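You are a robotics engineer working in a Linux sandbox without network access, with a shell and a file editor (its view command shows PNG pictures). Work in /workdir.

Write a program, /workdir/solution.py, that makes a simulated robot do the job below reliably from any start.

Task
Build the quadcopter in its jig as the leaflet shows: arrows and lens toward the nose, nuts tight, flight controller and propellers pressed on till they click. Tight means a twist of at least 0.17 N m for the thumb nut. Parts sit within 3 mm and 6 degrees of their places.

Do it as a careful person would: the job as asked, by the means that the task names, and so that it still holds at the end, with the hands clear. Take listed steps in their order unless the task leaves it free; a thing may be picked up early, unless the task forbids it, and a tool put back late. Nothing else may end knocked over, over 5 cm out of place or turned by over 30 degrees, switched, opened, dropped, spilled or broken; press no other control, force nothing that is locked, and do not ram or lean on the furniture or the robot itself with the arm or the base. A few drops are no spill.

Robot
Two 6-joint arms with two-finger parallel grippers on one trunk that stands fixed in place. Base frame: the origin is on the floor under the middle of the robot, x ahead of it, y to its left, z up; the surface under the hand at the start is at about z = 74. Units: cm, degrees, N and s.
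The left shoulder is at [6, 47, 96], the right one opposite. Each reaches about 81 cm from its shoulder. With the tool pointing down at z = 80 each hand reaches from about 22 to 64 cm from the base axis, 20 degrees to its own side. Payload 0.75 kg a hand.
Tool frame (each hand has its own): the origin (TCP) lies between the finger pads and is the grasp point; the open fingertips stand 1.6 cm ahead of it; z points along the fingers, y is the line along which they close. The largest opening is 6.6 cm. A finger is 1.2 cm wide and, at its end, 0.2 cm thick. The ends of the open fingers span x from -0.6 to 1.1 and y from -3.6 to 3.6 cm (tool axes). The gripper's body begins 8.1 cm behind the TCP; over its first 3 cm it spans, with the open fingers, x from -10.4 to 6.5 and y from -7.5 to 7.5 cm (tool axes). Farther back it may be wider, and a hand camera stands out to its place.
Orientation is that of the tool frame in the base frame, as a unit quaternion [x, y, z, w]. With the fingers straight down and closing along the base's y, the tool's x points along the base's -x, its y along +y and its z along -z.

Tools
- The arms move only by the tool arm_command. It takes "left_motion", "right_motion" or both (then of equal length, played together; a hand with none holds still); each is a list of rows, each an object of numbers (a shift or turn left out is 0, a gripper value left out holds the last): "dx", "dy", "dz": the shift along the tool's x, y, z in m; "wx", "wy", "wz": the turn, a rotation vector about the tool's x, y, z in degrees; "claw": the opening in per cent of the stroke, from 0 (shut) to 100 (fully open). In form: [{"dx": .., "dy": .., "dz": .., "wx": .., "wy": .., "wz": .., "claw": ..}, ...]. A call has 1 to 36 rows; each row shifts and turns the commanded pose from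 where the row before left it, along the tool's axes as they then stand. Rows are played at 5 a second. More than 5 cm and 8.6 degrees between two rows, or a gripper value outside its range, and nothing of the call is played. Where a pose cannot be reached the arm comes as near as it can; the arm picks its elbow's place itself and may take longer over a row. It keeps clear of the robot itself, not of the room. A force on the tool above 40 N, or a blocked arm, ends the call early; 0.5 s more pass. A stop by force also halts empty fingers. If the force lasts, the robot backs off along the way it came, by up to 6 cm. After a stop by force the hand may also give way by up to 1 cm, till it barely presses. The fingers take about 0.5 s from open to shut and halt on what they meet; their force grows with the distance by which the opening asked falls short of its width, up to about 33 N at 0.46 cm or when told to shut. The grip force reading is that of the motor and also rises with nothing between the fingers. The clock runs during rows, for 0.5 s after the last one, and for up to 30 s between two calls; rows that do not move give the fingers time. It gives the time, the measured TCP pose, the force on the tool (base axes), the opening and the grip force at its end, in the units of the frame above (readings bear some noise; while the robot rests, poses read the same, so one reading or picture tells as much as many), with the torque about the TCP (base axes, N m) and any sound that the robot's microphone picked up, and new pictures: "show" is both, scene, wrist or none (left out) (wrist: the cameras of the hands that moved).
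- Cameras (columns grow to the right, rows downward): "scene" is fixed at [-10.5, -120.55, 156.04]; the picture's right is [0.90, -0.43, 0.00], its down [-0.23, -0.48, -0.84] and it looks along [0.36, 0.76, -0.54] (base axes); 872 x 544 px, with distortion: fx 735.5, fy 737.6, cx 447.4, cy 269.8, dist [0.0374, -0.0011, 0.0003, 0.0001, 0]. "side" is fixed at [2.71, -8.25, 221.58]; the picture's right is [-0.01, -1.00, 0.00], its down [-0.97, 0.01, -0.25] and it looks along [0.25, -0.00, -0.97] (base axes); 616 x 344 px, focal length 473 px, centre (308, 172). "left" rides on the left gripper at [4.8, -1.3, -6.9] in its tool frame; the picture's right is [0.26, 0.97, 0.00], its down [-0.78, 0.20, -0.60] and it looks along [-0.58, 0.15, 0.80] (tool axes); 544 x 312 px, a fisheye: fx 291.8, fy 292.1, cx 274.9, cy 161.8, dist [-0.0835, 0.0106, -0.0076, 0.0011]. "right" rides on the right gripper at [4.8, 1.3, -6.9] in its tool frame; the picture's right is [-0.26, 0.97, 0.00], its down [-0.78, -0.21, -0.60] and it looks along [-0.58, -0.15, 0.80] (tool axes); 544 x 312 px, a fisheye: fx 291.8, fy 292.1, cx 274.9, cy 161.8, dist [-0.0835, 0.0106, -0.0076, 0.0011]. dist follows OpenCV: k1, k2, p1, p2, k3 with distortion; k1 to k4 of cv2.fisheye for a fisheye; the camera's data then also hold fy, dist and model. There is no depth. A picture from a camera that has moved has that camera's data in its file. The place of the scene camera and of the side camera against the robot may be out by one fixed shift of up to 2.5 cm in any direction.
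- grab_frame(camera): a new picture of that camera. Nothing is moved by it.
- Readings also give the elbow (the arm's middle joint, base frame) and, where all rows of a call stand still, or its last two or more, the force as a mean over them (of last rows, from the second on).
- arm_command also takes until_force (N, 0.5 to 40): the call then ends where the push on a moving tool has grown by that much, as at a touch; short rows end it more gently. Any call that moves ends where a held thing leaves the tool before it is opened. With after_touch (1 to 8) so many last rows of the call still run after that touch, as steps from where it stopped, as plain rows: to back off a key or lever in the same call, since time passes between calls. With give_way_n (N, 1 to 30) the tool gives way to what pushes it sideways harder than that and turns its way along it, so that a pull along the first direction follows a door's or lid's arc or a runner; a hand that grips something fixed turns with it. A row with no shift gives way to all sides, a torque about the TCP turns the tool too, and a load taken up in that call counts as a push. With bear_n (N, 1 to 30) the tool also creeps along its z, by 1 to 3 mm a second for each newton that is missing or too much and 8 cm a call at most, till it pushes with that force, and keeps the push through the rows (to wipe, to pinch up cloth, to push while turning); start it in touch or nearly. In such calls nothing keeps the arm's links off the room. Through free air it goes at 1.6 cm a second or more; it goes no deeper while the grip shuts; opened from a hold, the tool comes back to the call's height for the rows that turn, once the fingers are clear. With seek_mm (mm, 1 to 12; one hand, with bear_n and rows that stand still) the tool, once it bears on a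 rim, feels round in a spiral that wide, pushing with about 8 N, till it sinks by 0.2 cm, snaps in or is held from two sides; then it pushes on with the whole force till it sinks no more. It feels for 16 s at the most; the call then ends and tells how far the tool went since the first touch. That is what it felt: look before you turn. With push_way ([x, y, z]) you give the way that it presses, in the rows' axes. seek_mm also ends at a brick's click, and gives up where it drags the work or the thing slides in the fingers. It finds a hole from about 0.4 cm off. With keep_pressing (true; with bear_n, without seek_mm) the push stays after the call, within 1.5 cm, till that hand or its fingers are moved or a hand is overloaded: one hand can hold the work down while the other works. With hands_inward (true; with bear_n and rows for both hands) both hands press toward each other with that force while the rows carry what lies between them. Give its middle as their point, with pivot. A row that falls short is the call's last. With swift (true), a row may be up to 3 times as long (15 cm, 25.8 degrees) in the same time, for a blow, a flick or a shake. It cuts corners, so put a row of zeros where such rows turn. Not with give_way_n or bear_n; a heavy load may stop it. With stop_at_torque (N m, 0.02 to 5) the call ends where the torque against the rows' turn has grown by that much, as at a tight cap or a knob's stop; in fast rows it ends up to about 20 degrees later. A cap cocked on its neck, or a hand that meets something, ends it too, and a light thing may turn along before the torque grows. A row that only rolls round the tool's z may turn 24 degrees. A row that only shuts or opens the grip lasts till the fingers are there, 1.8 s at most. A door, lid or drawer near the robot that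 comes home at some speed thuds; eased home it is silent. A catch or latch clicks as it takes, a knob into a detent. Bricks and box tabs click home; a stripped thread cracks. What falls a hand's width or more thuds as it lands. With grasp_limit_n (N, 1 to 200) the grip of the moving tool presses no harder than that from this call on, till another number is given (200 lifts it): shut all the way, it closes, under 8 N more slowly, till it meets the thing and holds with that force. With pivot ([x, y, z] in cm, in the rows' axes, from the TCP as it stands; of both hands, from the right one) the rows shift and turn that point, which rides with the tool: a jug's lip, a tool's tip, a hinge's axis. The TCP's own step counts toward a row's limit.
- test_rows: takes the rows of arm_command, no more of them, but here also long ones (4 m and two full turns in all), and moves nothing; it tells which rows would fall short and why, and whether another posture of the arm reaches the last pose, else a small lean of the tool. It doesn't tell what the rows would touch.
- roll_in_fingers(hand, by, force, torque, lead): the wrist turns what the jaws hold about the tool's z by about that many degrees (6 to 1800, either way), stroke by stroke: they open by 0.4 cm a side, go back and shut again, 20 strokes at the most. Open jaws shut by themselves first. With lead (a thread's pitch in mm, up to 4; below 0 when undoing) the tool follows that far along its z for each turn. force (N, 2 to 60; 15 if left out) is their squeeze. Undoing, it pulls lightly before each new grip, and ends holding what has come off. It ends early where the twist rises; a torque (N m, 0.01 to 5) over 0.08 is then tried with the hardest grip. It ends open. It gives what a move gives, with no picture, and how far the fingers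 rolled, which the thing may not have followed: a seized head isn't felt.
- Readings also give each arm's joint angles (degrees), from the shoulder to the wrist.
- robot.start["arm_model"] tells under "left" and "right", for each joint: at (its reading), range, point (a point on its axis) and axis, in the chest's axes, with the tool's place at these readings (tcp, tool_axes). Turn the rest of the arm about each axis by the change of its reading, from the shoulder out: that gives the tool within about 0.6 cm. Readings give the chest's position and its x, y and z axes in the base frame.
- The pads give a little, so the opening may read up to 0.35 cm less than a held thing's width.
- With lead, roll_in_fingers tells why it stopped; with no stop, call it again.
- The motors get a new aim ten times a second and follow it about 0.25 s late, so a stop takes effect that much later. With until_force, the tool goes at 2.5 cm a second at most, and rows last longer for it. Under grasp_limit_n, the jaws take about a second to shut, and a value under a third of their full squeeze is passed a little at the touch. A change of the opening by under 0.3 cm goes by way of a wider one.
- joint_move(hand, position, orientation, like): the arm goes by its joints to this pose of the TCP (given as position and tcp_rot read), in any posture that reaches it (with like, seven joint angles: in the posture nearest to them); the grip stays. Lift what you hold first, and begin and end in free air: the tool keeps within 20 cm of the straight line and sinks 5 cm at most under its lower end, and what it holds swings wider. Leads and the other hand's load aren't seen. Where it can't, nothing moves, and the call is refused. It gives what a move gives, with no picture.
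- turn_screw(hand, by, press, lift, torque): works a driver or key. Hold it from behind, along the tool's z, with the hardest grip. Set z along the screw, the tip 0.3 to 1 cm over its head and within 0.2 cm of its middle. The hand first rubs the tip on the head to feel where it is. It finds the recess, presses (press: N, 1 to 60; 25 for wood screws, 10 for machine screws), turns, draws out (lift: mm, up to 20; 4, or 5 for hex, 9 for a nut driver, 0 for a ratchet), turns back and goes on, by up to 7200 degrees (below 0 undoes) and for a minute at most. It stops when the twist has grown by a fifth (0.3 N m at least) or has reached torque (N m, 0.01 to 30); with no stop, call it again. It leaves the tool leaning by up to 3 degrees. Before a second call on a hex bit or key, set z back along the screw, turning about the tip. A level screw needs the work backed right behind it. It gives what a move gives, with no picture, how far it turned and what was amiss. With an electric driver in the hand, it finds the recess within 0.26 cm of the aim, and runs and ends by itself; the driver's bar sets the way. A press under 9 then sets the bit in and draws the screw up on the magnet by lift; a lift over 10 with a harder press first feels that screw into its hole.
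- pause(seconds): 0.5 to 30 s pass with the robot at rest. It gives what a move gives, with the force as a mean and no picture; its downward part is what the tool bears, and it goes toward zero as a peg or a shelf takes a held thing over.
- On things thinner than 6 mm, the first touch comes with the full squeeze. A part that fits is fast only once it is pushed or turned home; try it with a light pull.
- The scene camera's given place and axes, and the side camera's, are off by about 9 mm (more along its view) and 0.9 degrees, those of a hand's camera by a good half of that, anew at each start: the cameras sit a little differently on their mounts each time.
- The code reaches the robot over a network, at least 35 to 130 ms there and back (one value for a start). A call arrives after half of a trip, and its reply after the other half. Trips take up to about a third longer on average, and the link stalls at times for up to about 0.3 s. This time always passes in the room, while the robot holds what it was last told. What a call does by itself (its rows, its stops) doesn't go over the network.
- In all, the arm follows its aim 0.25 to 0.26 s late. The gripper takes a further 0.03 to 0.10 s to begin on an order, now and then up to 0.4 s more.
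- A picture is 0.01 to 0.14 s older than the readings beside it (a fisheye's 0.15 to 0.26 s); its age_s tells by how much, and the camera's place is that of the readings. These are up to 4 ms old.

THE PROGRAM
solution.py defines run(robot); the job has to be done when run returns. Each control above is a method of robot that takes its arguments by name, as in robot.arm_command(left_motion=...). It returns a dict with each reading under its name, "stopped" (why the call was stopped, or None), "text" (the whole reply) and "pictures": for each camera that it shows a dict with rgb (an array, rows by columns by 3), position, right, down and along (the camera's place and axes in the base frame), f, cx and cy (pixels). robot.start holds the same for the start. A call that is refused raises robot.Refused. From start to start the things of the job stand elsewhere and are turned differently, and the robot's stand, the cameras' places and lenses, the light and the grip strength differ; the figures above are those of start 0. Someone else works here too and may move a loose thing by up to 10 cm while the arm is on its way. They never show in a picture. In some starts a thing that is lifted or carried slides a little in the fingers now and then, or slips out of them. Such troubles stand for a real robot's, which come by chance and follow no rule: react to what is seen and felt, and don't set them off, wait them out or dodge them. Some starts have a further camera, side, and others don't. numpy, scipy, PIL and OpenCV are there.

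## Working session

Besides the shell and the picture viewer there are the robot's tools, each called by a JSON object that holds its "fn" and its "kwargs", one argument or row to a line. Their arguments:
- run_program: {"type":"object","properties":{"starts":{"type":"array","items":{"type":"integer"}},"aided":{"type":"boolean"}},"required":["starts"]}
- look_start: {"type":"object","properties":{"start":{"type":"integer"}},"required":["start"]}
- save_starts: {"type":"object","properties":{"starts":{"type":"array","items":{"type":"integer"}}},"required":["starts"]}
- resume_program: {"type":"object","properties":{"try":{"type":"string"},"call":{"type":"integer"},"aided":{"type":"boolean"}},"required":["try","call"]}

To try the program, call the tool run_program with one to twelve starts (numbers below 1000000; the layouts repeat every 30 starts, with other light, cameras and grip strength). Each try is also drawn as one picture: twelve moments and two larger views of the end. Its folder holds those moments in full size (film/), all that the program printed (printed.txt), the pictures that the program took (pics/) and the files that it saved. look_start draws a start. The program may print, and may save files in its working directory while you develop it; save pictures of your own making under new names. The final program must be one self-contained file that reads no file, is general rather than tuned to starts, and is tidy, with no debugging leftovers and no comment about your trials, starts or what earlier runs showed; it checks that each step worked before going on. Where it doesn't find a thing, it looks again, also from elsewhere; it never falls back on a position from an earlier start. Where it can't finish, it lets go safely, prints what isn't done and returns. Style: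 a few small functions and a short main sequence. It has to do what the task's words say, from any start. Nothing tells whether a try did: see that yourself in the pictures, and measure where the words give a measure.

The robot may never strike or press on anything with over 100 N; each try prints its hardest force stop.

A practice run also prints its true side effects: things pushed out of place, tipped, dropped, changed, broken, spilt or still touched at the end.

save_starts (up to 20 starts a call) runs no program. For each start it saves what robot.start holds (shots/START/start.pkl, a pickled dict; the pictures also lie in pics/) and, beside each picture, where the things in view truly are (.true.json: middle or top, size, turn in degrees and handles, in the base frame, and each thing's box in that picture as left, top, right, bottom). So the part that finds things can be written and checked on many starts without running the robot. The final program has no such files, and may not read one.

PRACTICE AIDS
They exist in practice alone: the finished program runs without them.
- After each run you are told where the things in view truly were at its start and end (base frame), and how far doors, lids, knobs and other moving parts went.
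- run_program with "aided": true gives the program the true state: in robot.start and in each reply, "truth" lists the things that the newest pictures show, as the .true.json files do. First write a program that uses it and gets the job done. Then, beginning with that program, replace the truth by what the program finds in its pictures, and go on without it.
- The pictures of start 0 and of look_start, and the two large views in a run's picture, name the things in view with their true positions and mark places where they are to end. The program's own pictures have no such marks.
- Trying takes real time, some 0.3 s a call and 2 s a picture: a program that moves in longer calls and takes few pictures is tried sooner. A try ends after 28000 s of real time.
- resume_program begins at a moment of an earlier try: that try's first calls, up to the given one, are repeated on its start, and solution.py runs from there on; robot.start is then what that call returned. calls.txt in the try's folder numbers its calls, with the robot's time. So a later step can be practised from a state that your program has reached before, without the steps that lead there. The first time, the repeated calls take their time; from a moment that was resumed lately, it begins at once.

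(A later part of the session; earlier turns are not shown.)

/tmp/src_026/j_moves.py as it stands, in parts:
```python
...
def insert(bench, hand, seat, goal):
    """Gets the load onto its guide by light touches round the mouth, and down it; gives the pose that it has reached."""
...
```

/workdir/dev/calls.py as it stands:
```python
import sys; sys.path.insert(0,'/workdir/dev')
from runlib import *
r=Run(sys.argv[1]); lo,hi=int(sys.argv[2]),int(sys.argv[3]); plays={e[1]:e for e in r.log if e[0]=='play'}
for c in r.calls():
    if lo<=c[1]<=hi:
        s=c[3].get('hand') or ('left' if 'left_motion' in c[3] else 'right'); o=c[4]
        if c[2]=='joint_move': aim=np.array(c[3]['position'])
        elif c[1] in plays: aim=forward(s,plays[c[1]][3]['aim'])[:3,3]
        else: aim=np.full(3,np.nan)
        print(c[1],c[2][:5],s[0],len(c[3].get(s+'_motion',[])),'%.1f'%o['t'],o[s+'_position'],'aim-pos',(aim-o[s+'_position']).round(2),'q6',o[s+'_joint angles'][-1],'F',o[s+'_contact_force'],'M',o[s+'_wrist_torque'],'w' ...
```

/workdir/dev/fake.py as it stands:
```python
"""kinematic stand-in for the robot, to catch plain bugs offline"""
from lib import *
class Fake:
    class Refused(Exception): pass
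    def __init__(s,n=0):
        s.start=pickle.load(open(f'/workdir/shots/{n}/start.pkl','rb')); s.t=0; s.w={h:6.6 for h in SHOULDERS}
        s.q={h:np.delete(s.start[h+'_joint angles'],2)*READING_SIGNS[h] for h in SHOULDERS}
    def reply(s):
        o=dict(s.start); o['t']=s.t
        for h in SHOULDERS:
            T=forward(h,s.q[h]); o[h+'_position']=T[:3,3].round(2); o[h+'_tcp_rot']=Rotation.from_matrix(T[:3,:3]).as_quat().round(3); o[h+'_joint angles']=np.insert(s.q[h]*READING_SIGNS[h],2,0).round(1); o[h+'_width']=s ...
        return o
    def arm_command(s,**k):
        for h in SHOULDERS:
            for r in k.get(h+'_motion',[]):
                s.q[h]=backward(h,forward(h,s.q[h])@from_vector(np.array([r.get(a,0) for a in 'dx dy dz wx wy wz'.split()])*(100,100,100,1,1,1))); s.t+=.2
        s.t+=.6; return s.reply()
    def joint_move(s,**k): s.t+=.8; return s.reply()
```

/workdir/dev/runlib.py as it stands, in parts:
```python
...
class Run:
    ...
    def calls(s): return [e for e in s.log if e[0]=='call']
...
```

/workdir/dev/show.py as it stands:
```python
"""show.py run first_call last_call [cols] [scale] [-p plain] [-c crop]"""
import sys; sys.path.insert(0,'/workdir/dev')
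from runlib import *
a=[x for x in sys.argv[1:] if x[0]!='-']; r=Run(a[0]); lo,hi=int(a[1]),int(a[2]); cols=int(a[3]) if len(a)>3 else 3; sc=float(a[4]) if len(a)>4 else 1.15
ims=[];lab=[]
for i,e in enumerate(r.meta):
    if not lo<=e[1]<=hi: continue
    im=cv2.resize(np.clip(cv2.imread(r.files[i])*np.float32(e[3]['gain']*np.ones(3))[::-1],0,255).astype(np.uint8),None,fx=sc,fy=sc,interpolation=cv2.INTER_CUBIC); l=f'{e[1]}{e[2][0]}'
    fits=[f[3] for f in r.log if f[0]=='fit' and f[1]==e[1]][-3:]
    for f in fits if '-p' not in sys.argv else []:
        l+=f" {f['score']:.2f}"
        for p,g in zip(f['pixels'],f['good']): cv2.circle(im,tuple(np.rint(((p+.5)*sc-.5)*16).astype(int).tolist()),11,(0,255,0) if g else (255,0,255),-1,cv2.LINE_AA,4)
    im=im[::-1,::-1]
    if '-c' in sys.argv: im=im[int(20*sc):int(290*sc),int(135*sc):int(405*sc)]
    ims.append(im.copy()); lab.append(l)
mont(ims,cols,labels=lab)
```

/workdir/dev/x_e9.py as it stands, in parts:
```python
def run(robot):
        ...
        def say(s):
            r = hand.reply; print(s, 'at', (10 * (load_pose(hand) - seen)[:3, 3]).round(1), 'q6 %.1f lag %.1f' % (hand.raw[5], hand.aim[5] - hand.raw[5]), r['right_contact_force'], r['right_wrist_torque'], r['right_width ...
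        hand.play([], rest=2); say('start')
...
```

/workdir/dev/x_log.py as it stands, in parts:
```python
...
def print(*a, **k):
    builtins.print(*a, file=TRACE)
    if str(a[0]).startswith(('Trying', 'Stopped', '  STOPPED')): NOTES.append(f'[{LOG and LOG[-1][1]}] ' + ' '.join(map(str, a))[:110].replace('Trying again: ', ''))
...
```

View /tmp/a.png

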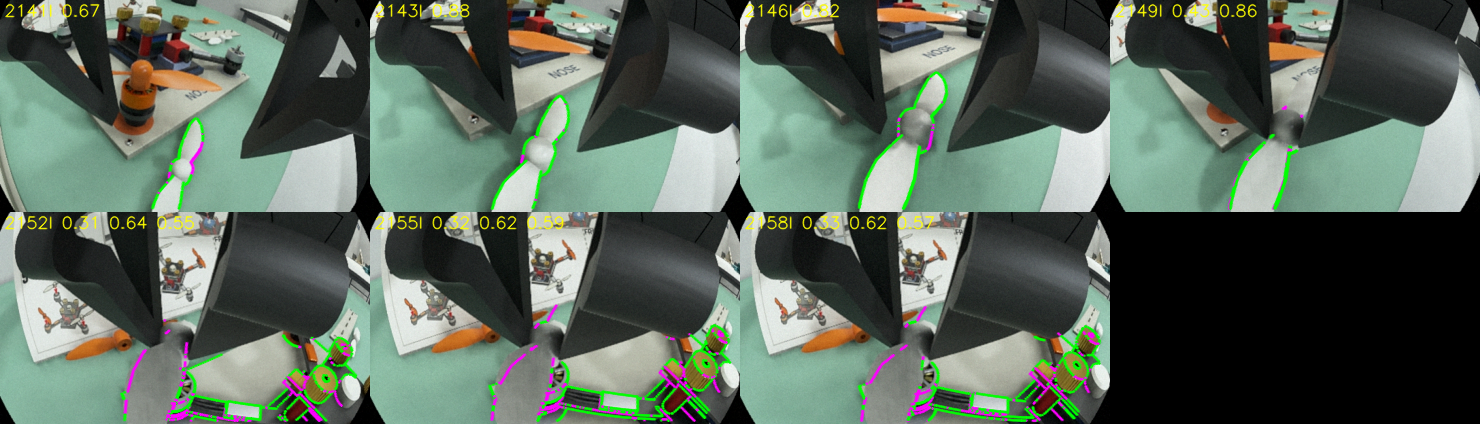

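```bash
cd /workdir && for p in 32:625 32:2030 34:725 43:1964 55:1705 57:743 57:2061 57:2150 57:2222; do s=${p%:*}; n=${p#*:}; echo "== $p"; python3 dev/calls.py 026_start$s $((n-3)) $((n+2)) | awk '{print}' | sed 's/M \[[^]]*\]//; s/q6 [^ ]*//' | cut -c1-130; done; grep -B8 "HEARD pop" runs/026_start32/trace.txt | cut -c1-90 | head -9
```

```text
== 32:625
622 joint r 0 864.8 [52.77, 9.57, 81.37] aim-pos [0.14 0.26 0.92]  F [-0.2, -2.3, 3.7]  w 1.13  
623 joint r 0 865.6 [52.81, 9.65, 80.12] aim-pos [0.3  0.46 1.48]  F [-5.3, -8.3, 2.8]  w 1.13  
624 joint r 0 866.4 [52.81, 9.61, 80.12] aim-pos [0.44 0.6  2.67]  F [-3.7, -4.7, -0.3]  w 1.13  
625 arm_c r 2 867.6 [52.82, 9.6, 80.16] aim-pos [0.43 0.61 2.63]  F [-6.0, -8.4, -0.2]  w 1.72 pop 
626 arm_c r 4 869.1 [52.83, 9.65, 83.88] aim-pos [0.54 0.61 4.06]  F [-1.4, -0.7, -4.2]  w 1.72  
627 arm_c r 1 869.9 [52.87, 9.7, 84.04] aim-pos [0.5  0.56 3.9 ]  F [-1.8, -1.4, -3.5]  w 1.72  
== 32:2030
2027 joint r 0 2683.9 [58.93, 2.86, 81.43] aim-pos [0.23 0.22 1.04]  F [-2.2, -0.3, 1.9]  w 1.48  
2028 joint r 0 2684.7 [58.9, 2.84, 81.01] aim-pos [0.28 0.23 1.13]  F [-3.7, -3.8, 2.4]  w 1.48  
2029 joint r 0 2685.5 [58.97, 2.86, 80.81] aim-pos [0.45 0.44 1.43]  F [-11.5, -11.4, 5.5]  w 1.48 snap 
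2030 joint r 0 2686.3 [58.92, 2.83, 80.81] aim-pos [0.56 0.5  2.62]  F [-5.4, -6.8, 0.2]  w 1.48 pop 
2031 arm_c r 2 2687.5 [58.95, 2.81, 80.84] aim-pos [0.53 0.52 2.59]  F [-6.7, -5.8, 0.2]  w 2.57  
2032 arm_c r 4 2688.9 [59.19, 2.89, 85.03] aim-pos [0.41 0.46 3.52]  F [11.5, 10.1, -3.2]  w 2.57  
== 34:725
722 joint r 0 975.3 [48.46, 4.46, 80.97] aim-pos [0.23 0.26 0.9 ]  F [0.8, 1.0, 1.7]  w 1.18  
723 joint r 0 976.1 [48.5, 4.52, 79.94] aim-pos [0.2  0.21 0.58]  F [0.1, -0.4, 4.1]  w 1.18  
724 joint r 0 976.9 [48.46, 4.48, 79.95] aim-pos [0.5  0.57 2.24]  F [-3.9, -3.8, -0.2]  w 1.18  
725 arm_c r 2 977.9 [48.65, 4.43, 80.03] aim-pos [0.31 0.62 2.16]  F [3.8, 4.0, -0.6]  w 1.78 pop 
726 arm_c r 4 979.2 [48.65, 4.48, 83.53] aim-pos [0.58 0.58 3.64]  F [0.5, 0.7, -4.3]  w 1.78  
727 arm_c r 1 980.0 [48.65, 4.49, 83.57] aim-pos [0.58 0.57 3.6 ]  F [1.5, 2.0, -3.5]  w 1.78  
== 43:1964
1961 joint l 0 2384.2 [59.2, 1.59, 80.84] aim-pos [ 0.22 -0.13  0.61]  F [-2.1, 0.7, 4.7]  w 1.51  
1962 joint l 0 2385.0 [59.23, 1.61, 80.74] aim-pos [ 0.2  -0.15  0.41]  F [-6.4, 5.1, 8.3]  w 1.51 snap 
1963 joint l 0 2385.9 [59.2, 1.62, 80.76] aim-pos [ 0.58 -0.47  2.4 ]  F [-4.6, 3.8, -0.6]  w 1.51  
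1964 arm_c l 2 2386.9 [59.23, 1.67, 80.8] aim-pos [ 0.55 -0.52  2.36]  F [-0.1, -0.3, -1.3]  w 2.6 pop 
1965 arm_c l 4 2388.2 [59.15, 1.63, 84.32] aim-pos [ 0.77 -0.51  3.89]  F [-0.2, 1.5, -4.8]  w 2.6  
1966 arm_c l 1 2389.0 [59.22, 1.59, 84.47] aim-pos [ 0.7  -0.47  3.74]  F [-0.6, 0.9, -2.8]  w 2.6  
== 55:1705
1702 joint r 0 2114.0 [54.77, -11.78, 81.31] aim-pos [0.21 0.21 0.67]  F [0.3, 0.4, 2.2]  w 1.49  
1703 joint r 0 2114.8 [54.75, -11.77, 80.85] aim-pos [0.25 0.18 0.8 ]  F [-3.6, -1.9, 1.7]  w 1.49  
1704 joint r 0 2115.6 [54.77, -11.78, 80.7] aim-pos [0.23 0.2  0.4 ]  F [-2.3, -1.8, 4.7]  w 1.49 snap 
1705 joint r 0 2116.3 [54.76, -11.79, 80.76] aim-pos [0.53 0.4  1.81]  F [-6.2, -4.8, 1.3]  w 1.49 pop 
1706 arm_c r 2 2117.5 [54.72, -11.75, 80.8] aim-pos [0.57 0.36 1.77]  F [-0.6, 0.5, -0.6]  w 2.59  
1707 arm_c r 4 2118.9 [54.77, -11.82, 84.24] aim-pos [0.61 0.52 3.11]  F [2.0, 0.9, -2.8]  w 2.59  
== 57:743
740 joint r 0 1033.6 [53.52, -5.96, 80.6] aim-pos [0.46 0.42 1.39]  F [-12.2, -8.5, 1.2]  w 1.12  
741 joint r 0 1034.4 [53.59, -5.92, 79.71] aim-pos [0.13 0.19 0.46]  F [-2.0, -1.7, 5.6]  w 1.12  
742 joint r 0 1035.2 [53.55, -5.93, 79.73] aim-pos [0.58 0.41 1.98]  F [-2.4, -1.3, -1.1]  w 1.12  
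743 arm_c r 2 1036.5 [53.86, -6.09, 79.8] aim-pos [0.27 0.57 1.91]  F [2.7, 2.0, -0.8]  w 1.73 pop 
744 arm_c r 4 1037.8 [53.88, -6.14, 83.25] aim-pos [0.65 0.53 3.31]  F [1.6, 0.7, -4.4]  w 1.73  
745 arm_c r 1 1038.6 [53.89, -6.14, 83.3] aim-pos [0.64 0.53 3.26]  F [0.2, 1.6, -4.1]  w 1.73  
== 57:2061
2058 joint r 0 2583.1 [41.84, -11.65, 81.01] aim-pos [0.19 0.08 0.42]  F [0.1, 0.7, 3.0]  w 1.51  
2059 joint r 0 2583.9 [41.82, -11.63, 80.7] aim-pos [0.2  0.08 0.18]  F [-1.6, -0.7, 6.5]  w 1.51 snap 
2060 joint r 0 2584.7 [41.81, -11.63, 80.72] aim-pos [0.45 0.43 1.31]  F [-1.6, -0.1, -0.2]  w 1.51  
2061 arm_c r 2 2585.7 [41.81, -11.68, 80.72] aim-pos [0.45 0.48 1.31]  F [-1.2, -0.4, -0.2]  w 2.59 pop 
2062 arm_c r 4 2587.1 [41.76, -11.71, 83.94] aim-pos [0.64 0.62 2.5 ]  F [-1.4, -0.2, -4.9]  w 2.59  
2063 arm_c r 1 2587.9 [41.77, -11.71, 83.97] aim-pos [0.63 0.62 2.47]  F [-0.9, 0.5, -4.3]  w 2.59  
== 57:2150
2147 arm_c l 2 2696.4 [50.01, 11.73, 76.29] aim-pos [ 0.41 -0.31  1.  ]  F [-0.5, 0.5, 0.3]  w 1.51  
2148 arm_c l 3 2697.6 [50.06, 11.79, 78.66] aim-pos [ 0.79 -0.68  2.88]  F [0.5, -0.6, -3.9]  w 1.51  
2149 arm_c l 1 2698.4 [50.07, 11.78, 78.69] aim-pos [ 0.78 -0.67  2.85]  F [1.3, -0.7, -3.6]  w 1.51  
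2150 arm_c l 17 2703.5 [33.98, -2.44, 78.12] aim-pos [ 0.15 -0.56  0.88]  F [-0.4, -0.9, 0.8]  w 1.51 pop 
2151 joint l 0 2704.3 [33.94, -2.45, 77.94] aim-pos [ 0.19 -0.55  1.06]  F [-6.7, 11.9, 2.1]  w 1.51  
2152 arm_c l 1 2705.1 [33.95, -2.46, 77.95] aim-pos [ 0.18 -0.54  1.05]  F [-6.2, 10.4, 1.3]  w 1.51  
== 57:2222
2219 joint l 0 2774.7 [59.89, 7.01, 80.82] aim-pos [ 0.27 -0.24  0.9 ]  F [0.0, -0.3, 2.8]  w 1.48  
2220 joint l 0 2775.6 [59.91, 7.01, 80.57] aim-pos [ 0.26 -0.24  0.6 ]  F [-3.9, 3.9, 5.6]  w 1.48 snap 
2221 joint l 0 2776.4 [59.87, 7.03, 80.55] aim-pos [ 0.6  -0.42  2.31]  F [-5.0, 2.5, -2.2]  w 1.48  
2222 arm_c l 2 2777.9 [59.9, 7.01, 80.61] aim-pos [ 0.57 -0.4   2.25]  F [6.5, -3.9, 0.3]  w 2.59 pop 
2223 arm_c l 4 2779.4 [59.9, 7.08, 84.23] aim-pos [ 0.68 -0.56  3.58]  F [-0.1, -0.2, -4.4]  w 2.59  
2224 arm_c l 1 2780.2 [59.92, 7.03, 84.35] aim-pos [ 0.66 -0.51  3.46]  F [-0.6, 0.5, -2.6]  w 2.59  
    lower -0.37 [0.8 0.8 2.6] [0.5, 1.2, 5.2]
   attempt 3 offset [0.3 0.6] depth 0.11
    lower -0.37 [0.5 0.4 2.2] [-0.9, -2.8, 3.5]
    lower -0.70 [0.4 0.3 1. ] [-1.7, -3.2, 2.5]
    lower -1.50 [0.6 0.3 1.3] [0.0, -2.1, 3.2]
    lower -2.50 [ 0.6 -0.   1.6] [-0.2, -2.3, 3.7]
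    lower -3.85 [1.1 0.8 2.6] [-5.3, -8.3, 2.8]
   attempt 4 offset [-0.7  0.1] depth 3.59
    HEARD pop
```

```bash
cd /workdir && python3 - <<'E'
import sys; sys.path.insert(0,'/workdir/dev')
from runlib import *
rows=[]
for d in sorted(glob.glob('runs/026*')):
    r=Run(d[5:]); C=r.calls()
    for i,c in enumerate(C):
        if c[4].get('heard') in ('snap','click'):
            j=next(k for k in range(i+1,i+30) if C[k][2]=='arm_command'); s=c[3]['hand']; F=lambda k:np.array(C[k][4][s+'_contact_force']); P=lambda k:np.array(C[k][4][s+'_position'])
            pop=any(C[k][4].get('heard')=='pop' for k in range(i,j+2)); M=np.array(C[j-1][4][s+'_wrist_torque']); R=Rotation.from_quat(c[4][s+'_tcp_rot']).as_matrix()
            rows.append((F(j-1)[2],f"{r.start}:{c[1]} w{c[4][s+'_width']:.1f} t{np.degrees(np.arccos(-R[2,2])):.0f} extra{j-i-2} Fpush{F(j-2)[2]:.0f} Frelax{F(j-1)} dP{((P(j-1)-P(j-2))*10).round(1)} open{((P(j)-P(j-1))*10).round(1)} {'POP' if pop else ''}"))
for _,t in sorted(rows): print(t)
E
```

```text
Traceback (most recent call last):
  File "<stdin>", line 8, in <module>
KeyError: 'hand'
```

```bash
cd /workdir && python3 - <<'E'
import sys; sys.path.insert(0,'/workdir/dev')
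from runlib import *
rows=[]
for d in sorted(glob.glob('runs/026*')):
    r=Run(d[5:]); C=r.calls()
    for i,c in enumerate(C):
        if c[4].get('heard') in ('snap','click'):
            if 'hand' not in c[3]: print('in rows',r.start,c[1],c[4]['heard'],c[4]['left_width'],c[4]['right_width']); continue
            j=next(k for k in range(i+1,i+30) if C[k][2]=='arm_command'); s=c[3]['hand']; F=lambda k:np.array(C[k][4][s+'_contact_force']); P=lambda k:np.array(C[k][4][s+'_position'])
            pop=any(C[k][4].get('heard')=='pop' for k in range(i,j+2)); R=Rotation.from_quat(c[4][s+'_tcp_rot']).as_matrix()
            rows.append((F(j-1)[2],f"{r.start}:{c[1]} w{c[4][s+'_width']:.1f} t{np.degrees(np.arccos(min(1,-R[2,2]))):.0f} x{j-i-2} F{F(j-2)[2]:.0f} {F(j-1)} {((P(j-1)-P(j-2))*10).round(1)} {((P(j)-P(j-1))*10).round(1)} {'POP' if pop else ''}".replace('  ',' ')))
for _,t in sorted(rows): print(t)
E
```

```text
in rows 34 791 snap 3.38 1.72
59:1919 w1.5 t24 x0 F7 [-1.3 1.5 -2.7] [-0.7 0.7 -0.7] [ 0.5 -0.4 0.4] 
59:1829 w1.5 t4 x0 F5 [-0.8 1.8 -2.3] [-0.2 -0.1 -0.4] [ 0.1 -0.3 0.2] 
32:1883 w1.5 t20 x0 F5 [ 0.8 -0.7 -2.2] [-0.4 0.2 -0.2] [-0.5 -0.2 0.5] 
52:2491 w1.5 t1 x0 F7 [-3.6 -4.3 -2.2] [-0.1 -0.1 0.1] [0.2 0.4 0.1] 
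57:2220 w1.5 t25 x0 F6 [-5.  2.5 -2.2] [-0.4 0.2 -0.2] [ 0.3 -0.2 0.6] POP
52:2410 w1.5 t24 x0 F8 [-6.7 -6. -1.9] [-0.4 -0.2 0.3] [0.8 0.3 0.6] 
55:1738 w1.5 t18 x0 F7 [-4.9 3.5 -1.8] [-0.1 -0.1 0.1] [-0.5 0.5 0.3] 
43:2016 w1.5 t12 x0 F5 [-1.4 -0.9 -1.6] [-0.2 -0.1 -0.1] [-0.3 -0.2 0.1] 
43:461 w3.5 t1 x0 F7 [-2.7 -1.4 -1.6] [-0.2 -0.1 0.2] [0. 0. 0.1] 
52:2357 w1.5 t20 x0 F6 [ 2.4 -0.8 -1.6] [-0.3 0.2 0.4] [-0.4 -0.2 0.7] 
55:1828 w1.5 t2 x0 F7 [-1.2 -1. -1.3] [0. 0. 0.] [-0.2 0.4 0. ] 
57:2091 w1.5 t3 x0 F7 [ 1.5 -1.9 -1. ] [-0.1 0.  0. ] [ 0. -0.1 0.1] 
50:1923 w1.5 t3 x0 F8 [ 0.1 -0.8 -0.9] [ 0. -0.1 0. ] [-0.1 0.1 0.1] 
43:1713 w1.5 t0 x0 F6 [-1.  2. -0.8] [-0.1 0.2 -0.1] [-0.3 -0.4 0.1] 
50:1953 w1.5 t8 x0 F5 [-3.2 -2.6 -0.8] [ 0. -0.1 0.1] [-0.3 -0.2 0. ] 
50:2035 w1.5 t28 x0 F6 [-1. -0.9 -0.8] [ 0.  0. -0.2] [ 1. -0.3 -0.1] 
32:1915 w1.5 t15 x0 F3 [-1.8 -3. -0.7] [-0.2 -0.2 -0.3] [-0.9 -0.9 0.1] 
59:2003 w1.5 t4 x0 F5 [-3.2 -1.6 -0.7] [-0.1 0.1 -0.1] [-0.3 -0.4 0.2] 
33:432 w3.5 t19 x0 F5 [-6.1 -6. -0.6] [ 0. -0.2 0.5] [1.1 0.8 0.3] 
43:1962 w1.5 t45 x0 F8 [-4.6 3.8 -0.6] [-0.3 0.1 0.2] [0.3 0.5 0.4] POP
59:633 w3.5 t6 x0 F8 [-4.2 -5.2 -0.4] [-0.3 -0.3 0.7] [ 0.4 0.5 -0.3] 
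57:2059 w1.5 t2 x0 F6 [-1.6 -0.1 -0.2] [-0.1 0.  0.2] [ 0. -0.5 0. ] POP
34:584 w3.5 t5 x0 F6 [-6.3 7. -0.1] [-0.4 0.3 2.1] [ 0. -0.1 -0.9] 
57:594 w3.5 t21 x0 F6 [-3.5 -5.6 -0.1] [-0.3 -0.1 0.7] [-0.2 -0.3 0.7] 
50:2005 w1.5 t18 x0 F6 [-2.7 2.6 0.1] [-0.3 0.  0. ] [ 0.6 1.1 -0.1] 
50:689 w3.5 t9 x0 F6 [0.7 1.1 0.1] [ 0. -0.1 0.5] [0.2 0.1 0. ] 
57:2132 w1.5 t21 x0 F10 [6.3 4. 0.1] [-0.1 0.1 0.3] [0.1 0. 0.1] 
32:2029 w1.5 t46 x0 F6 [-5.4 -6.8 0.2] [-0.5 -0.3 0. ] [ 0.3 -0.2 0.3] POP
32:506 w3.5 t3 x0 F5 [ 3.9 -3.7 0.3] [ 0.1 -0.2 0.1] [ 0. -0.2 0.1] 
52:2134 w1.5 t12 x0 F6 [-1.  1.4 0.4] [0. 0.1 0.1] [0. 0. 0.1] 
55:479 w3.5 t10 x1 F6 [-5.9 -7.5 0.4] [-0.1 -0.5 1. ] [0.7 1.1 1.9] 
59:1797 w1.5 t1 x0 F7 [1.1 1.8 0.5] [-0.1 0.2 0. ] [0.1 0.3 0. ] 
52:659 w3.5 t19 x0 F5 [ 6. -6.2 0.6] [ 0.2 -0.1 0.3] [-0.3 0.5 -2.7] 
55:1768 w1.5 t31 x0 F5 [-0.5 0.9 0.7] [ 0. -0.1 0. ] [0. 0. 0.] 
43:1679 w1.5 t2 x0 F6 [-0.7 -0.6 1. ] [0.1 0. 0. ] [-0.5 -0.4 0.1] 
55:1704 w1.5 t8 x0 F5 [-6.2 -4.8 1.3] [-0.1 -0.1 0.6] [-0.4 0.4 0.4] POP
32:2166 w1.5 t24 x0 F7 [-1.7 0.9 2.2] [0.1 0. 0.1] [ 0. -0.1 0.1] 
39:715 w3.5 t7 x0 F8 [ 2.6 -3.1 2.2] [-0.1 -0.3 0.4] [0.4 0.4 0.1] 
```

```bash
cd /workdir && python3 dev/calls.py 026_start34 786 794 | sed 's/q6 [^ ]*//' | cut -c1-150; grep -v "lower\|miss \[\|see \|load\|  jig" runs/026_start34/trace.txt | awk '/ready 7/{f=1} /ready 12/{f=0} f' | cut -c1-110; python3 - <<'E'
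import sys; sys.path.insert(0,'/workdir/dev')
from runlib import *
r=Run('026_start34')
for c in r.calls():
    if c[1] in (584,725,791): print({k:v for k,v in c[4].items() if not k.startswith(('left','right','chest'))})
E
python3 dev/show.py 026_start34 714 792 5 1.05 -c -p
```

```text
786 joint r 0 1048.5 [43.19, 9.61, 82.93] aim-pos [0.11 0.32 0.86]  F [0.7, 1.8, 2.6] M [-0.1, 0.1, -0.07] w 1.13  
787 joint r 0 1049.3 [43.16, 9.62, 82.04] aim-pos [0.14 0.31 0.95]  F [0.2, 0.0, 2.4] M [-0.1, 0.05, 0.0] w 1.13  
788 joint r 0 1050.1 [43.16, 9.65, 81.03] aim-pos [0.14 0.3  0.96]  F [1.6, 0.5, 3.1] M [-0.08, 0.06, 0.04] w 1.13  
789 joint r 0 1050.9 [43.18, 9.69, 80.02] aim-pos [0.13 0.27 0.62]  F [-1.1, -2.3, 5.3] M [-0.16, 0.07, 0.03] w 1.13  
790 joint r 0 1051.7 [43.19, 9.69, 80.03] aim-pos [0.36 0.61 2.3 ]  F [-0.3, -2.1, 0.1] M [0.01, -0.09, -0.03] w 1.13  
791 arm_c r 2 1052.8 [43.08, 9.74, 80.03] aim-pos [0.47 0.56 2.3 ]  F [-1.3, -2.2, -0.8] M [0.03, -0.06, -0.01] w 1.72 snap 
792 arm_c r 4 1054.2 [43.06, 9.73, 83.6] aim-pos [0.46 0.76 3.66]  F [0.0, -0.2, -4.2] M [0.06, -0.06, -0.03] w 1.72  
793 arm_c r 1 1055.0 [43.07, 9.73, 83.65] aim-pos [0.45 0.76 3.61]  F [0.3, 0.8, -3.7] M [0.05, -0.04, -0.04] w 1.72  
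794 arm_c r 13 1058.8 [36.91, -28.44, 81.33] aim-pos [0.49 0.05 0.87]  F [4.0, 2.4, -3.3] M [-0.01, 0.04, 0.03] w 6.59  
[656] t=903 ready 7
  mount spacer [ 56.6 -13.6] 3.2 right 19 [-2.6 -2.6  2.8  0.   0.  30. ]
    opening 1.18 held [-0.07 -0.06  0.05  0.17 -0.39  0.07]
[671] t=924 picked spacer
   mouth lies deeper by 0.07
   attempt 0 offset [-0. -0.] depth 3.59
   check spacer 0.68 101 [ 0.01  0.09  0.02 -0.29  0.11  0.08]
[693] t=944 ready 8
  mount spacer [ 56.2 -38.8] 5.4 right 24 [ 2.6 -2.6  2.8  0.   0.  15. ]
    opening 1.18 held [-0.03  0.05  0.12  0.22  0.16 -0.35]
[704] t=958 picked spacer
   mouth lies deeper by 0.06
   attempt 0 offset [-0.  -0.1] depth -0.03
   attempt 1 offset [-0.3  0.1] depth 3.55
    HEARD pop
   check spacer 0.63 94 [ 0.05 -0.02 -0.05 -0.09 -0.31  0.03]
[727] t=980 ready 9
  mount spacer [ 54.5 -43. ] 6.5 right 39 [ 2.6  2.6  2.8  0.   0.  -0. ]
    opening 1.13 held [ 0.07 -0.03  0.04  0.24 -0.24 -0.26]
[738] t=994 picked spacer
   mouth lies deeper by 0.01
   attempt 0 offset [0.2 0.1] depth 3.57
   check spacer 0.69 77 [-0.03  0.03  0.01  0.35  0.28 -0.17]
[759] t=1016 ready 10
  mount spacer [ 30.9 -33.8] 6.5 right 29 [ -2.6   2.6   2.8   0.    0.  -45. ]
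    opening 1.13 held [-0.05  0.06  0.06  0.48  0.07  0.09]
[770] t=1030 picked spacer
   mouth lies deeper by 0.05
   attempt 0 offset [-0.4  0.2] depth -0.0
   attempt 1 offset [-0.7  0.4] depth 3.56
    HEARD snap
   check spacer 0.72 95 [-0.01  0.07 -0.04  0.17 -0.12  0.2 ]
[793] t=1055 ready 11
  mount top plate [ 36.3 -24.8] 4.8 right 29 [ 0.  -0.   5.5  0.   0.  -0. ]
    opening 2.35 held [-0.06  0.1  -0.05  0.09 -0.01 -0.13]
[804] t=1069 picked top plate
   mouth lies deeper by 0.02
   attempt 0 offset [ 0.7 -0.1] depth 0.98
   check top plate 0.92 238 [ 0.01  0.07 -0.01 -0.35  0.08  0.06]
{'stopped': None, 't': 817.8, 'heard': 'snap'}
{'stopped': None, 't': 977.9, 'heard': 'pop'}
{'stopped': None, 't': 1052.8, 'heard': 'snap'}
```

View /tmp/a.png

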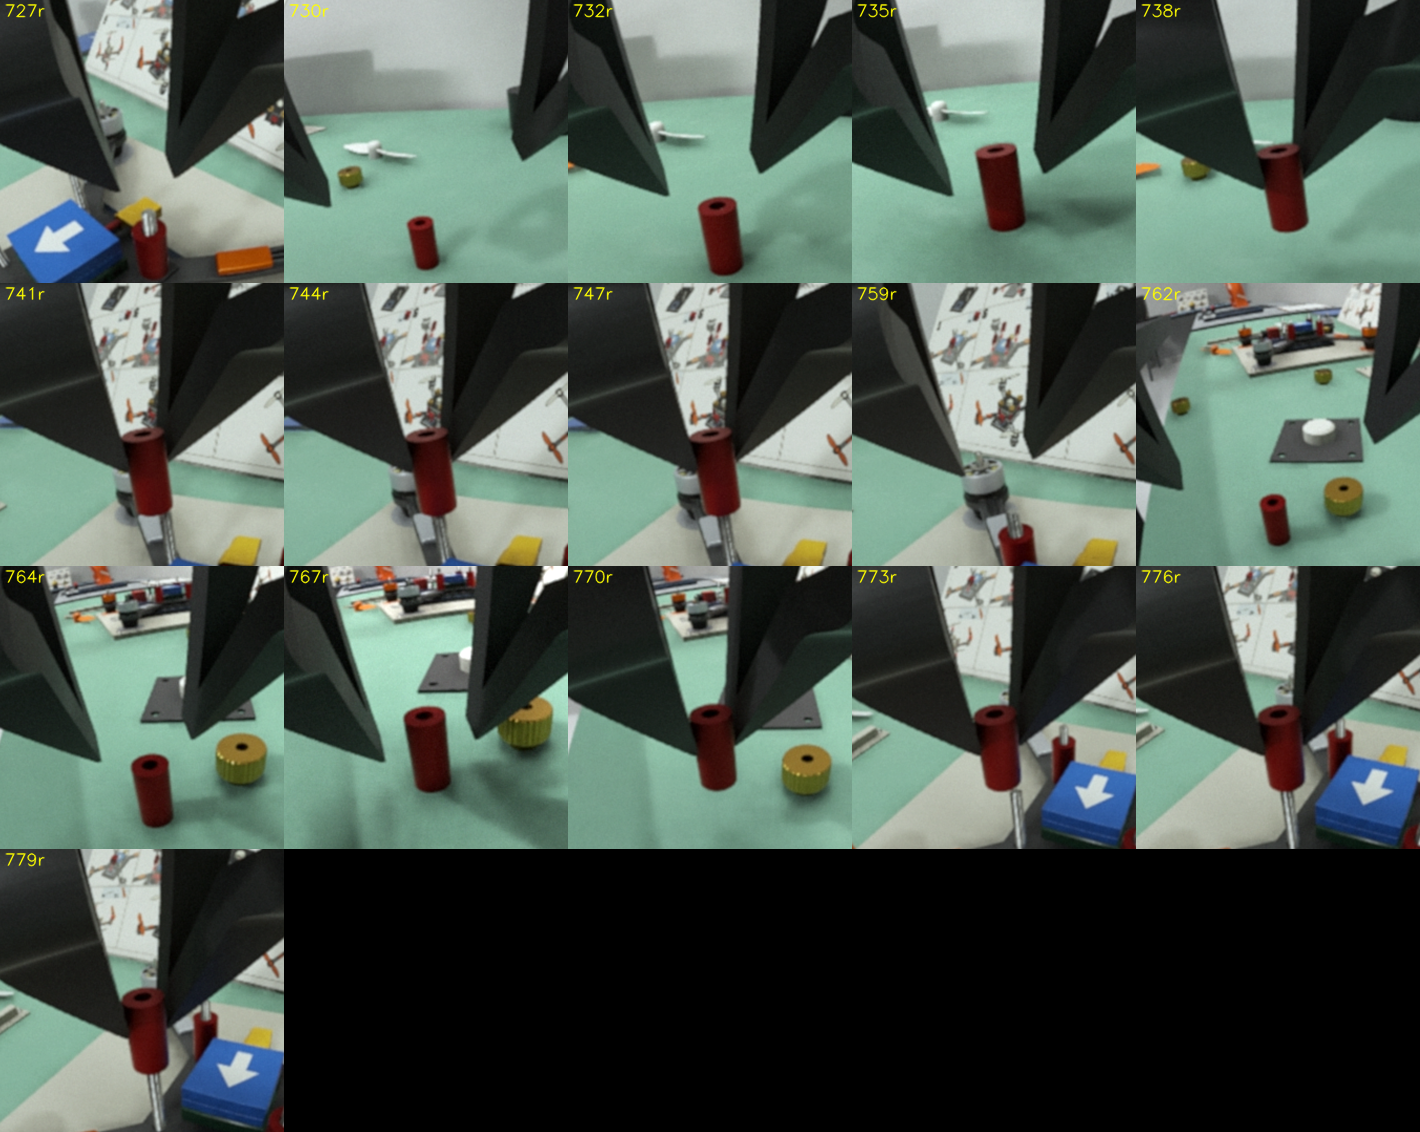

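```bash
cd /workdir; ls; ls dev src; wc -l src/*.py; cat src/a_head.py src/b_solids.py
```

```text
dev
pics
runs
shots
solution.py
src
start0
dev:
build.py
calls.py
cam.py
dims.py
fake.py
fing.py
fitjig.py
fitparts.py
hid.py
ins.py
jigs.pkl
jigs.py
kin.py
lib.py
mont.py
parts_par.py
runlib.py
show.py
sub.py
t_find.py
t_plan.py
track.py
v5.py
x_data.py
x_e1.py
x_e10.py
x_e2.py
x_e3.py
x_e4.py
x_e5.py
x_e6.py
x_e7.py
x_e8.py
x_e9.py
x_fric.py
x_job.py
x_keep.py
x_log.py
x_survey.py

src:
a_head.py
b_solids.py
c_vision.py
d_map.py
e_arm.py
f_space.py
g_survey.py
h_parts.py
i_grips.py
j_moves.py
k_job.py
   95 src/a_head.py
  137 src/b_solids.py
  241 src/c_vision.py
  145 src/d_map.py
  225 src/e_arm.py
   75 src/f_space.py
  145 src/g_survey.py
  104 src/h_parts.py
  176 src/i_grips.py
  315 src/j_moves.py
  154 src/k_job.py
 1812 total
"""Builds the quadcopter in its jig, guided by the two hand cameras.

Lengths are in cm, angles in degrees, poses are 4 x 4 matrices. Every part has a 3-D model whose
edges are fitted to the pictures: on the table to grasp it, in the fingers to know how it is held,
and on the jig to check that it sits. The jig, fitted in the same way, tells where the hand truly is.
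"""
import itertools
from collections import Counter
from functools import lru_cache

import cv2
import numpy as np
from scipy.optimize import least_squares
from scipy.spatial import ConvexHull
from scipy.spatial.transform import Rotation

inv, norm = np.linalg.inv, np.linalg.norm


class Unfinished(Exception):
    """The job can't go on."""


class Mishap(Exception):
    """A step has failed, but may be tried again."""


class Lost(Mishap):
    """A part has to be looked for anew."""

    def __init__(self, thing, why):
        super().__init__(f'a {thing.name} {why}')
        self.thing = thing


# ---------------------------------------------------------------- poses

def rot(axis, degrees):
    c, s = np.cos(np.radians(degrees)), np.sin(np.radians(degrees))
    i, j, k = {'x': (0, 1, 2), 'y': (1, 2, 0), 'z': (2, 0, 1)}[axis]
    R = np.zeros((*c.shape, 3, 3))
    R[..., i, i], R[..., j, j], R[..., j, k], R[..., k, j], R[..., k, k] = 1, c, -s, s, c
    return R


def pose(position=(0, 0, 0), R=np.eye(3)):
    T = np.eye(4)
    T[:3, :3], T[:3, 3] = R, position
    return T


def flat(x, y, z, yaw=0.0):
    return pose((x, y, z), rot('z', yaw))


def lifted(T, height):
    return pose((0, 0, height)) @ T


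def backed(T, way):
    return T @ pose((0, 0, -way))


def move(T, points):
    return np.asarray(points, float) @ T[:3, :3].T + T[:3, 3]


def from_vector(v):
    """The pose that shifts by v[:3] and turns by the rotation vector v[3:]."""
    return pose(v[:3], cv2.Rodrigues(np.radians(np.asarray(v[3:], float)))[0])


def to_vector(T):
    return np.r_[T[:3, 3], Rotation.from_matrix(T[:3, :3]).as_rotvec(degrees=True)]


def blend(A, B, share):
    return A @ from_vector(to_vector(inv(A) @ B) * share)


def yaw_of(T):
    return np.degrees(np.arctan2(T[1, 0], T[0, 0]))


def tilt_of(T):
    return np.degrees(np.arccos(np.clip(abs(T[2, 2]), 0, 1)))


def wrapped(degrees, period=360):
    return (degrees + period / 2) % period - period / 2


def unit(v):
    return v / (norm(v, axis=-1, keepdims=True) + 1e-12)


# ---------------------------------------------------------------- models of the things

TABLE = 74.0
EDGE_WEIGHT = 0.5
COLOURS = dict(  # red, green, blue and shine
    table=(135, 180, 158, 0), board=(205, 200, 188, 0), orange=(228, 115, 45, 0.1), disc=(172, 174, 186, 0.2),
    navy=(52, 60, 84, 0.05), carbon=(72, 72, 74, 0.15), seat=(135, 150, 195, 0.05), steel=(165, 165, 160, 0.25),
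    black=(25, 26, 26, 0.1), red=(140, 35, 35, 0.2), brass=(160, 125, 50, 0.35), white=(225, 225, 220, 0),
    blue=(50, 100, 190, 0.05), pcb=(35, 66, 48, 0.17), yellow=(200, 160, 40, 0.05), silver=(175, 178, 182, 0.2),
    anodised=(205, 100, 25, 0.32))


class Solid:
    """The convex hull of some points, in one colour."""

    def __init__(self, points, colour):
        self.points, self.paint, self.colour = np.asarray(points, float), colour, COLOURS[colour]
        hull = ConvexHull(self.points)
        self.planes = np.unique(hull.equations.round(7), axis=0)
        face, corner = np.nonzero(hull.neighbors > np.arange(len(hull.neighbors))[:, None])
        normals = np.stack([hull.equations[face, :3], hull.equations[hull.neighbors[face, corner], :3]], 1)
        real = (normals[:, 0] * normals[:, 1]).sum(1) < 0.9999
        self.edges = hull.simplices[face[:, None], (corner[:, None] + (1, 2)) % 3][real]
        self.normals, self.faces = normals[real], hull.simplices


class Model:
    def __init__(self, *solids):
        self.solids = solids
        self.ends = np.concatenate([s.points[s.edges] for s in solids])
        self.normals = np.concatenate([s.normals for s in solids])
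        self.sharp = (self.normals[:, 0] * self.normals[:, 1]).sum(1) < 0.5
        self.owner = np.concatenate([np.full(len(s.edges), i) for i, s in enumerate(solids)])
        self.centres = np.array([(s.points.min(0) + s.points.max(0)) / 2 for s in solids])
        self.radii = np.array([norm(s.points - c, axis=1).max() for s, c in zip(solids, self.centres)])
        self.low, self.high = self.ends.min((0, 1)), self.ends.max((0, 1))


def prism(corners, z0, z1, colour):
    return Solid([(x, y, z) for z in (z0, z1) for x, y in corners], colour)


def box(x0, x1, y0, y1, z0, z1, colour):
    return prism([(x0, y0), (x1, y0), (x1, y1), (x0, y1)], z0, z1, colour)


def lathe(rings, colour, x=0.0, y=0.0, T=np.eye(4), sides=24):
    """A round solid from its (radius, height) rings."""
    angles = np.arange(sides) * 2 * np.pi / sides
    mean = 2 / (1 + np.sinc(1 / sides))
    return Solid(move(T, [(x + mean * r * np.cos(a), y + mean * r * np.sin(a), z) for r, z in rings for a in angles]), colour)


def cylinder(r, z0, z1, colour, x=0.0, y=0.0, **options):
    return lathe([(r, z0), (r, z1)], colour, x, y, **options)


def spot(r, z, colour, x=0.0, y=0.0):
    return cylinder(r, z - 0.01, z + 0.005, colour, x, y)


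def arrow(z, tip, neck, tail, head, shaft):
    return [prism([(tip, 0), (neck, head), (neck, -head)], z - 0.01, z + 0.005, 'white'),
            box(neck - 0.01, tail, -shaft, shaft, z - 0.01, z + 0.005, 'white')]


# The jig's x points away from its nose. A part's origin is the middle of its underside
# (of a motor arm: its hole for the post), and its x is the jig's once it is mounted.
CORNERS = ((1, 1), (1, -1), (-1, 1), (-1, -1))
BOARD, DECK, POST, POST_TOP, MOTOR = 0.8, 2.1, 2.6, 6.4, 9.05


def jig_model():
    solids = [box(-11.75, 11.75, -11.75, 11.75, 0, BOARD, 'board'), box(-7.47, 4.66, -4.05, 4.05, BOARD, 1.6, 'navy'),
              box(-6.8, 4.0, -3.4, 3.4, 1.5, DECK, 'carbon')]
    solids += [box(*wall, DECK, 3.1, 'seat') for wall in (
        (-6.56, -6.34, -1.56, 1.56), (-4.09, -3.87, -1.56, 1.56), (-6.56, -3.87, -1.56, -1.34), (-6.56, -3.87, 1.34, 1.56))]
    for a, b in CORNERS:
        solids += [spot(1.9, BOARD, 'disc' if a == b else 'orange', 9 * a, 9 * b),
                   cylinder(0.24, DECK, POST_TOP, 'steel', POST * a, POST * b, sides=10),
                   cylinder(0.19, DECK, DECK + 0.38, 'steel', POST * a / 2, POST * b / 2, sides=8)]
    return Model(*solids)


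def arm_model(colour):
    return Model(box(-2.53, MOTOR, -0.69, 0.69, 0, 0.5, 'carbon'), box(2.77, 5.27, -0.57, 0.57, 0.5, 0.86, colour),
                 cylinder(1.5, 0, 0.5, 'carbon', MOTOR), cylinder(1.0, -1.3, 0, 'black', MOTOR),
                 cylinder(1.38, 0.5, 1.12, 'black', MOTOR), cylinder(1.38, 1.12, 2.27, colour, MOTOR),
                 cylinder(0.24, 2.27, 3.38, 'steel', MOTOR, sides=10),
                 spot(0.26, 0.5, 'black'), spot(0.23, 0.5, 'black', -1.85))


def propeller_model(colour, handed):
    stations = ((0.6, 0.39, 0.97, -0.4, 0.51), (1.4, 0.65, 1.0, -0.5, 0.44), (2.4, 0.94, 1.01, -0.65, 0.45),
                (3.4, 0.96, 0.96, -0.66, 0.49), (4.4, 0.8, 0.88, -0.6, 0.56), (5.4, 0.5, 0.81, -0.53, 0.63),
                (6.3, -0.05, 0.72, -0.25, 0.7))
    blades = [Solid([(way * x, way * handed * y, z + dz) for x, *edges in pair for y, z in (edges[:2], edges[2:])
                     for dz in (-0.03, 0.03)], colour) for way in (1, -1) for pair in itertools.pairwise(stations)]
    return Model(lathe([(0.79, 0), (0.79, 1.33), (0.67, 1.6), (0.4, 1.78), (0.1, 1.85)], colour), *blades)


def leaflet_model():
    face = [(x + back, y, z) for x, z in ((0, 0), (12.5, 26.9)) for y in (-21, 21) for back in (0, 0.3)]
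    return Model(Solid(face, 'white'))


@lru_cache(maxsize=64)
def fingers_model(opening):
    """Both fingers in the tool's frame."""
    wedge = [(0.88, 0, 1.63), (-0.08, 0, 1.67), (0.88, 0.1, 1.6), (-0.08, 0.1, 1.63), (2.11, 0.5, -3.93),
             (1.8, 2.42, -3.38), (-2.6, 0.33, -6.5), (-2.2, 2.3, -4.6), (2.1, 0.7, -7.5)]
    knuckle = [(1.6 + 1.1 * np.cos(a), y, -5.2 + 1.55 * np.sin(a)) for a in np.arange(10) * np.pi / 5 for y in (0.65, 2.55)]
    knuckle += [(x, y, -8.5) for x in (-2, 1.2) for y in (0.5, 3.2)]
    return Model(*(Solid([(x, side * (y + opening / 2), z) for x, y, z in points], 'black')
                   for side in (1, -1) for points in (wedge, knuckle)))


MODELS = {
    'jig': jig_model(),
    'leaflet': leaflet_model(),
    'rack': Model(box(-1.78, 1.78, -10.5, 10.5, 0, 0.5, 'board')),
    'rail': Model(box(-11.45, 11.45, -1.17, 1.17, 0, 0.45, 'board'), box(-10.45, 10.45, -0.5, 0.5, 0.45, 1.3, 'board')),
    'orange arm': arm_model('anodised'),
    'silver arm': arm_model('silver'),
    'power board': Model(box(-3.4, 3.4, -3.4, 3.4, 0, 0.25, 'carbon'), box(-1.85, 1.85, -1.85, 1.85, 0.25, 1.15, 'pcb'),
                         *arrow(1.15, -1.45, -0.69, 0.02, 0.63, 0.22), box(0.74, 1.09, -0.79, 0.79, 1.15, 1.55, 'board'),
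                         box(3.3, 5.2, -0.75, 0.75, 0.25, 1.0, 'yellow')),
    'flight controller': Model(box(-1.8, 1.8, -1.8, 1.8, 0, 1.2, 'blue'), *arrow(1.2, -1.15, 0.02, 1.12, 0.97, 0.35)),
    'camera': Model(box(-1, 1, -1.2, 1.2, 0, 2.8, 'red'), cylinder(0.75, 1, 2, 'black', T=pose((0, 0, 2.0), rot('y', -90)))),
    'spacer': Model(cylinder(0.64, 0, 2.6, 'red'), spot(0.27, 2.6, 'black')),
    'top plate': Model(box(-3.4, 3.4, -3.4, 3.4, 0, 0.25, 'carbon'), lathe([(1.24, 0.25), (1.24, 1.17), (1.06, 1.35)], 'white')),
    'nut': Model(cylinder(1.05, 0.45, 1.6, 'brass'), cylinder(0.65, 0, 0.46, 'brass'), spot(0.265, 1.6, 'black')),
    'orange propeller': propeller_model('orange', 1),
    'white propeller': propeller_model('white', -1),
}
```

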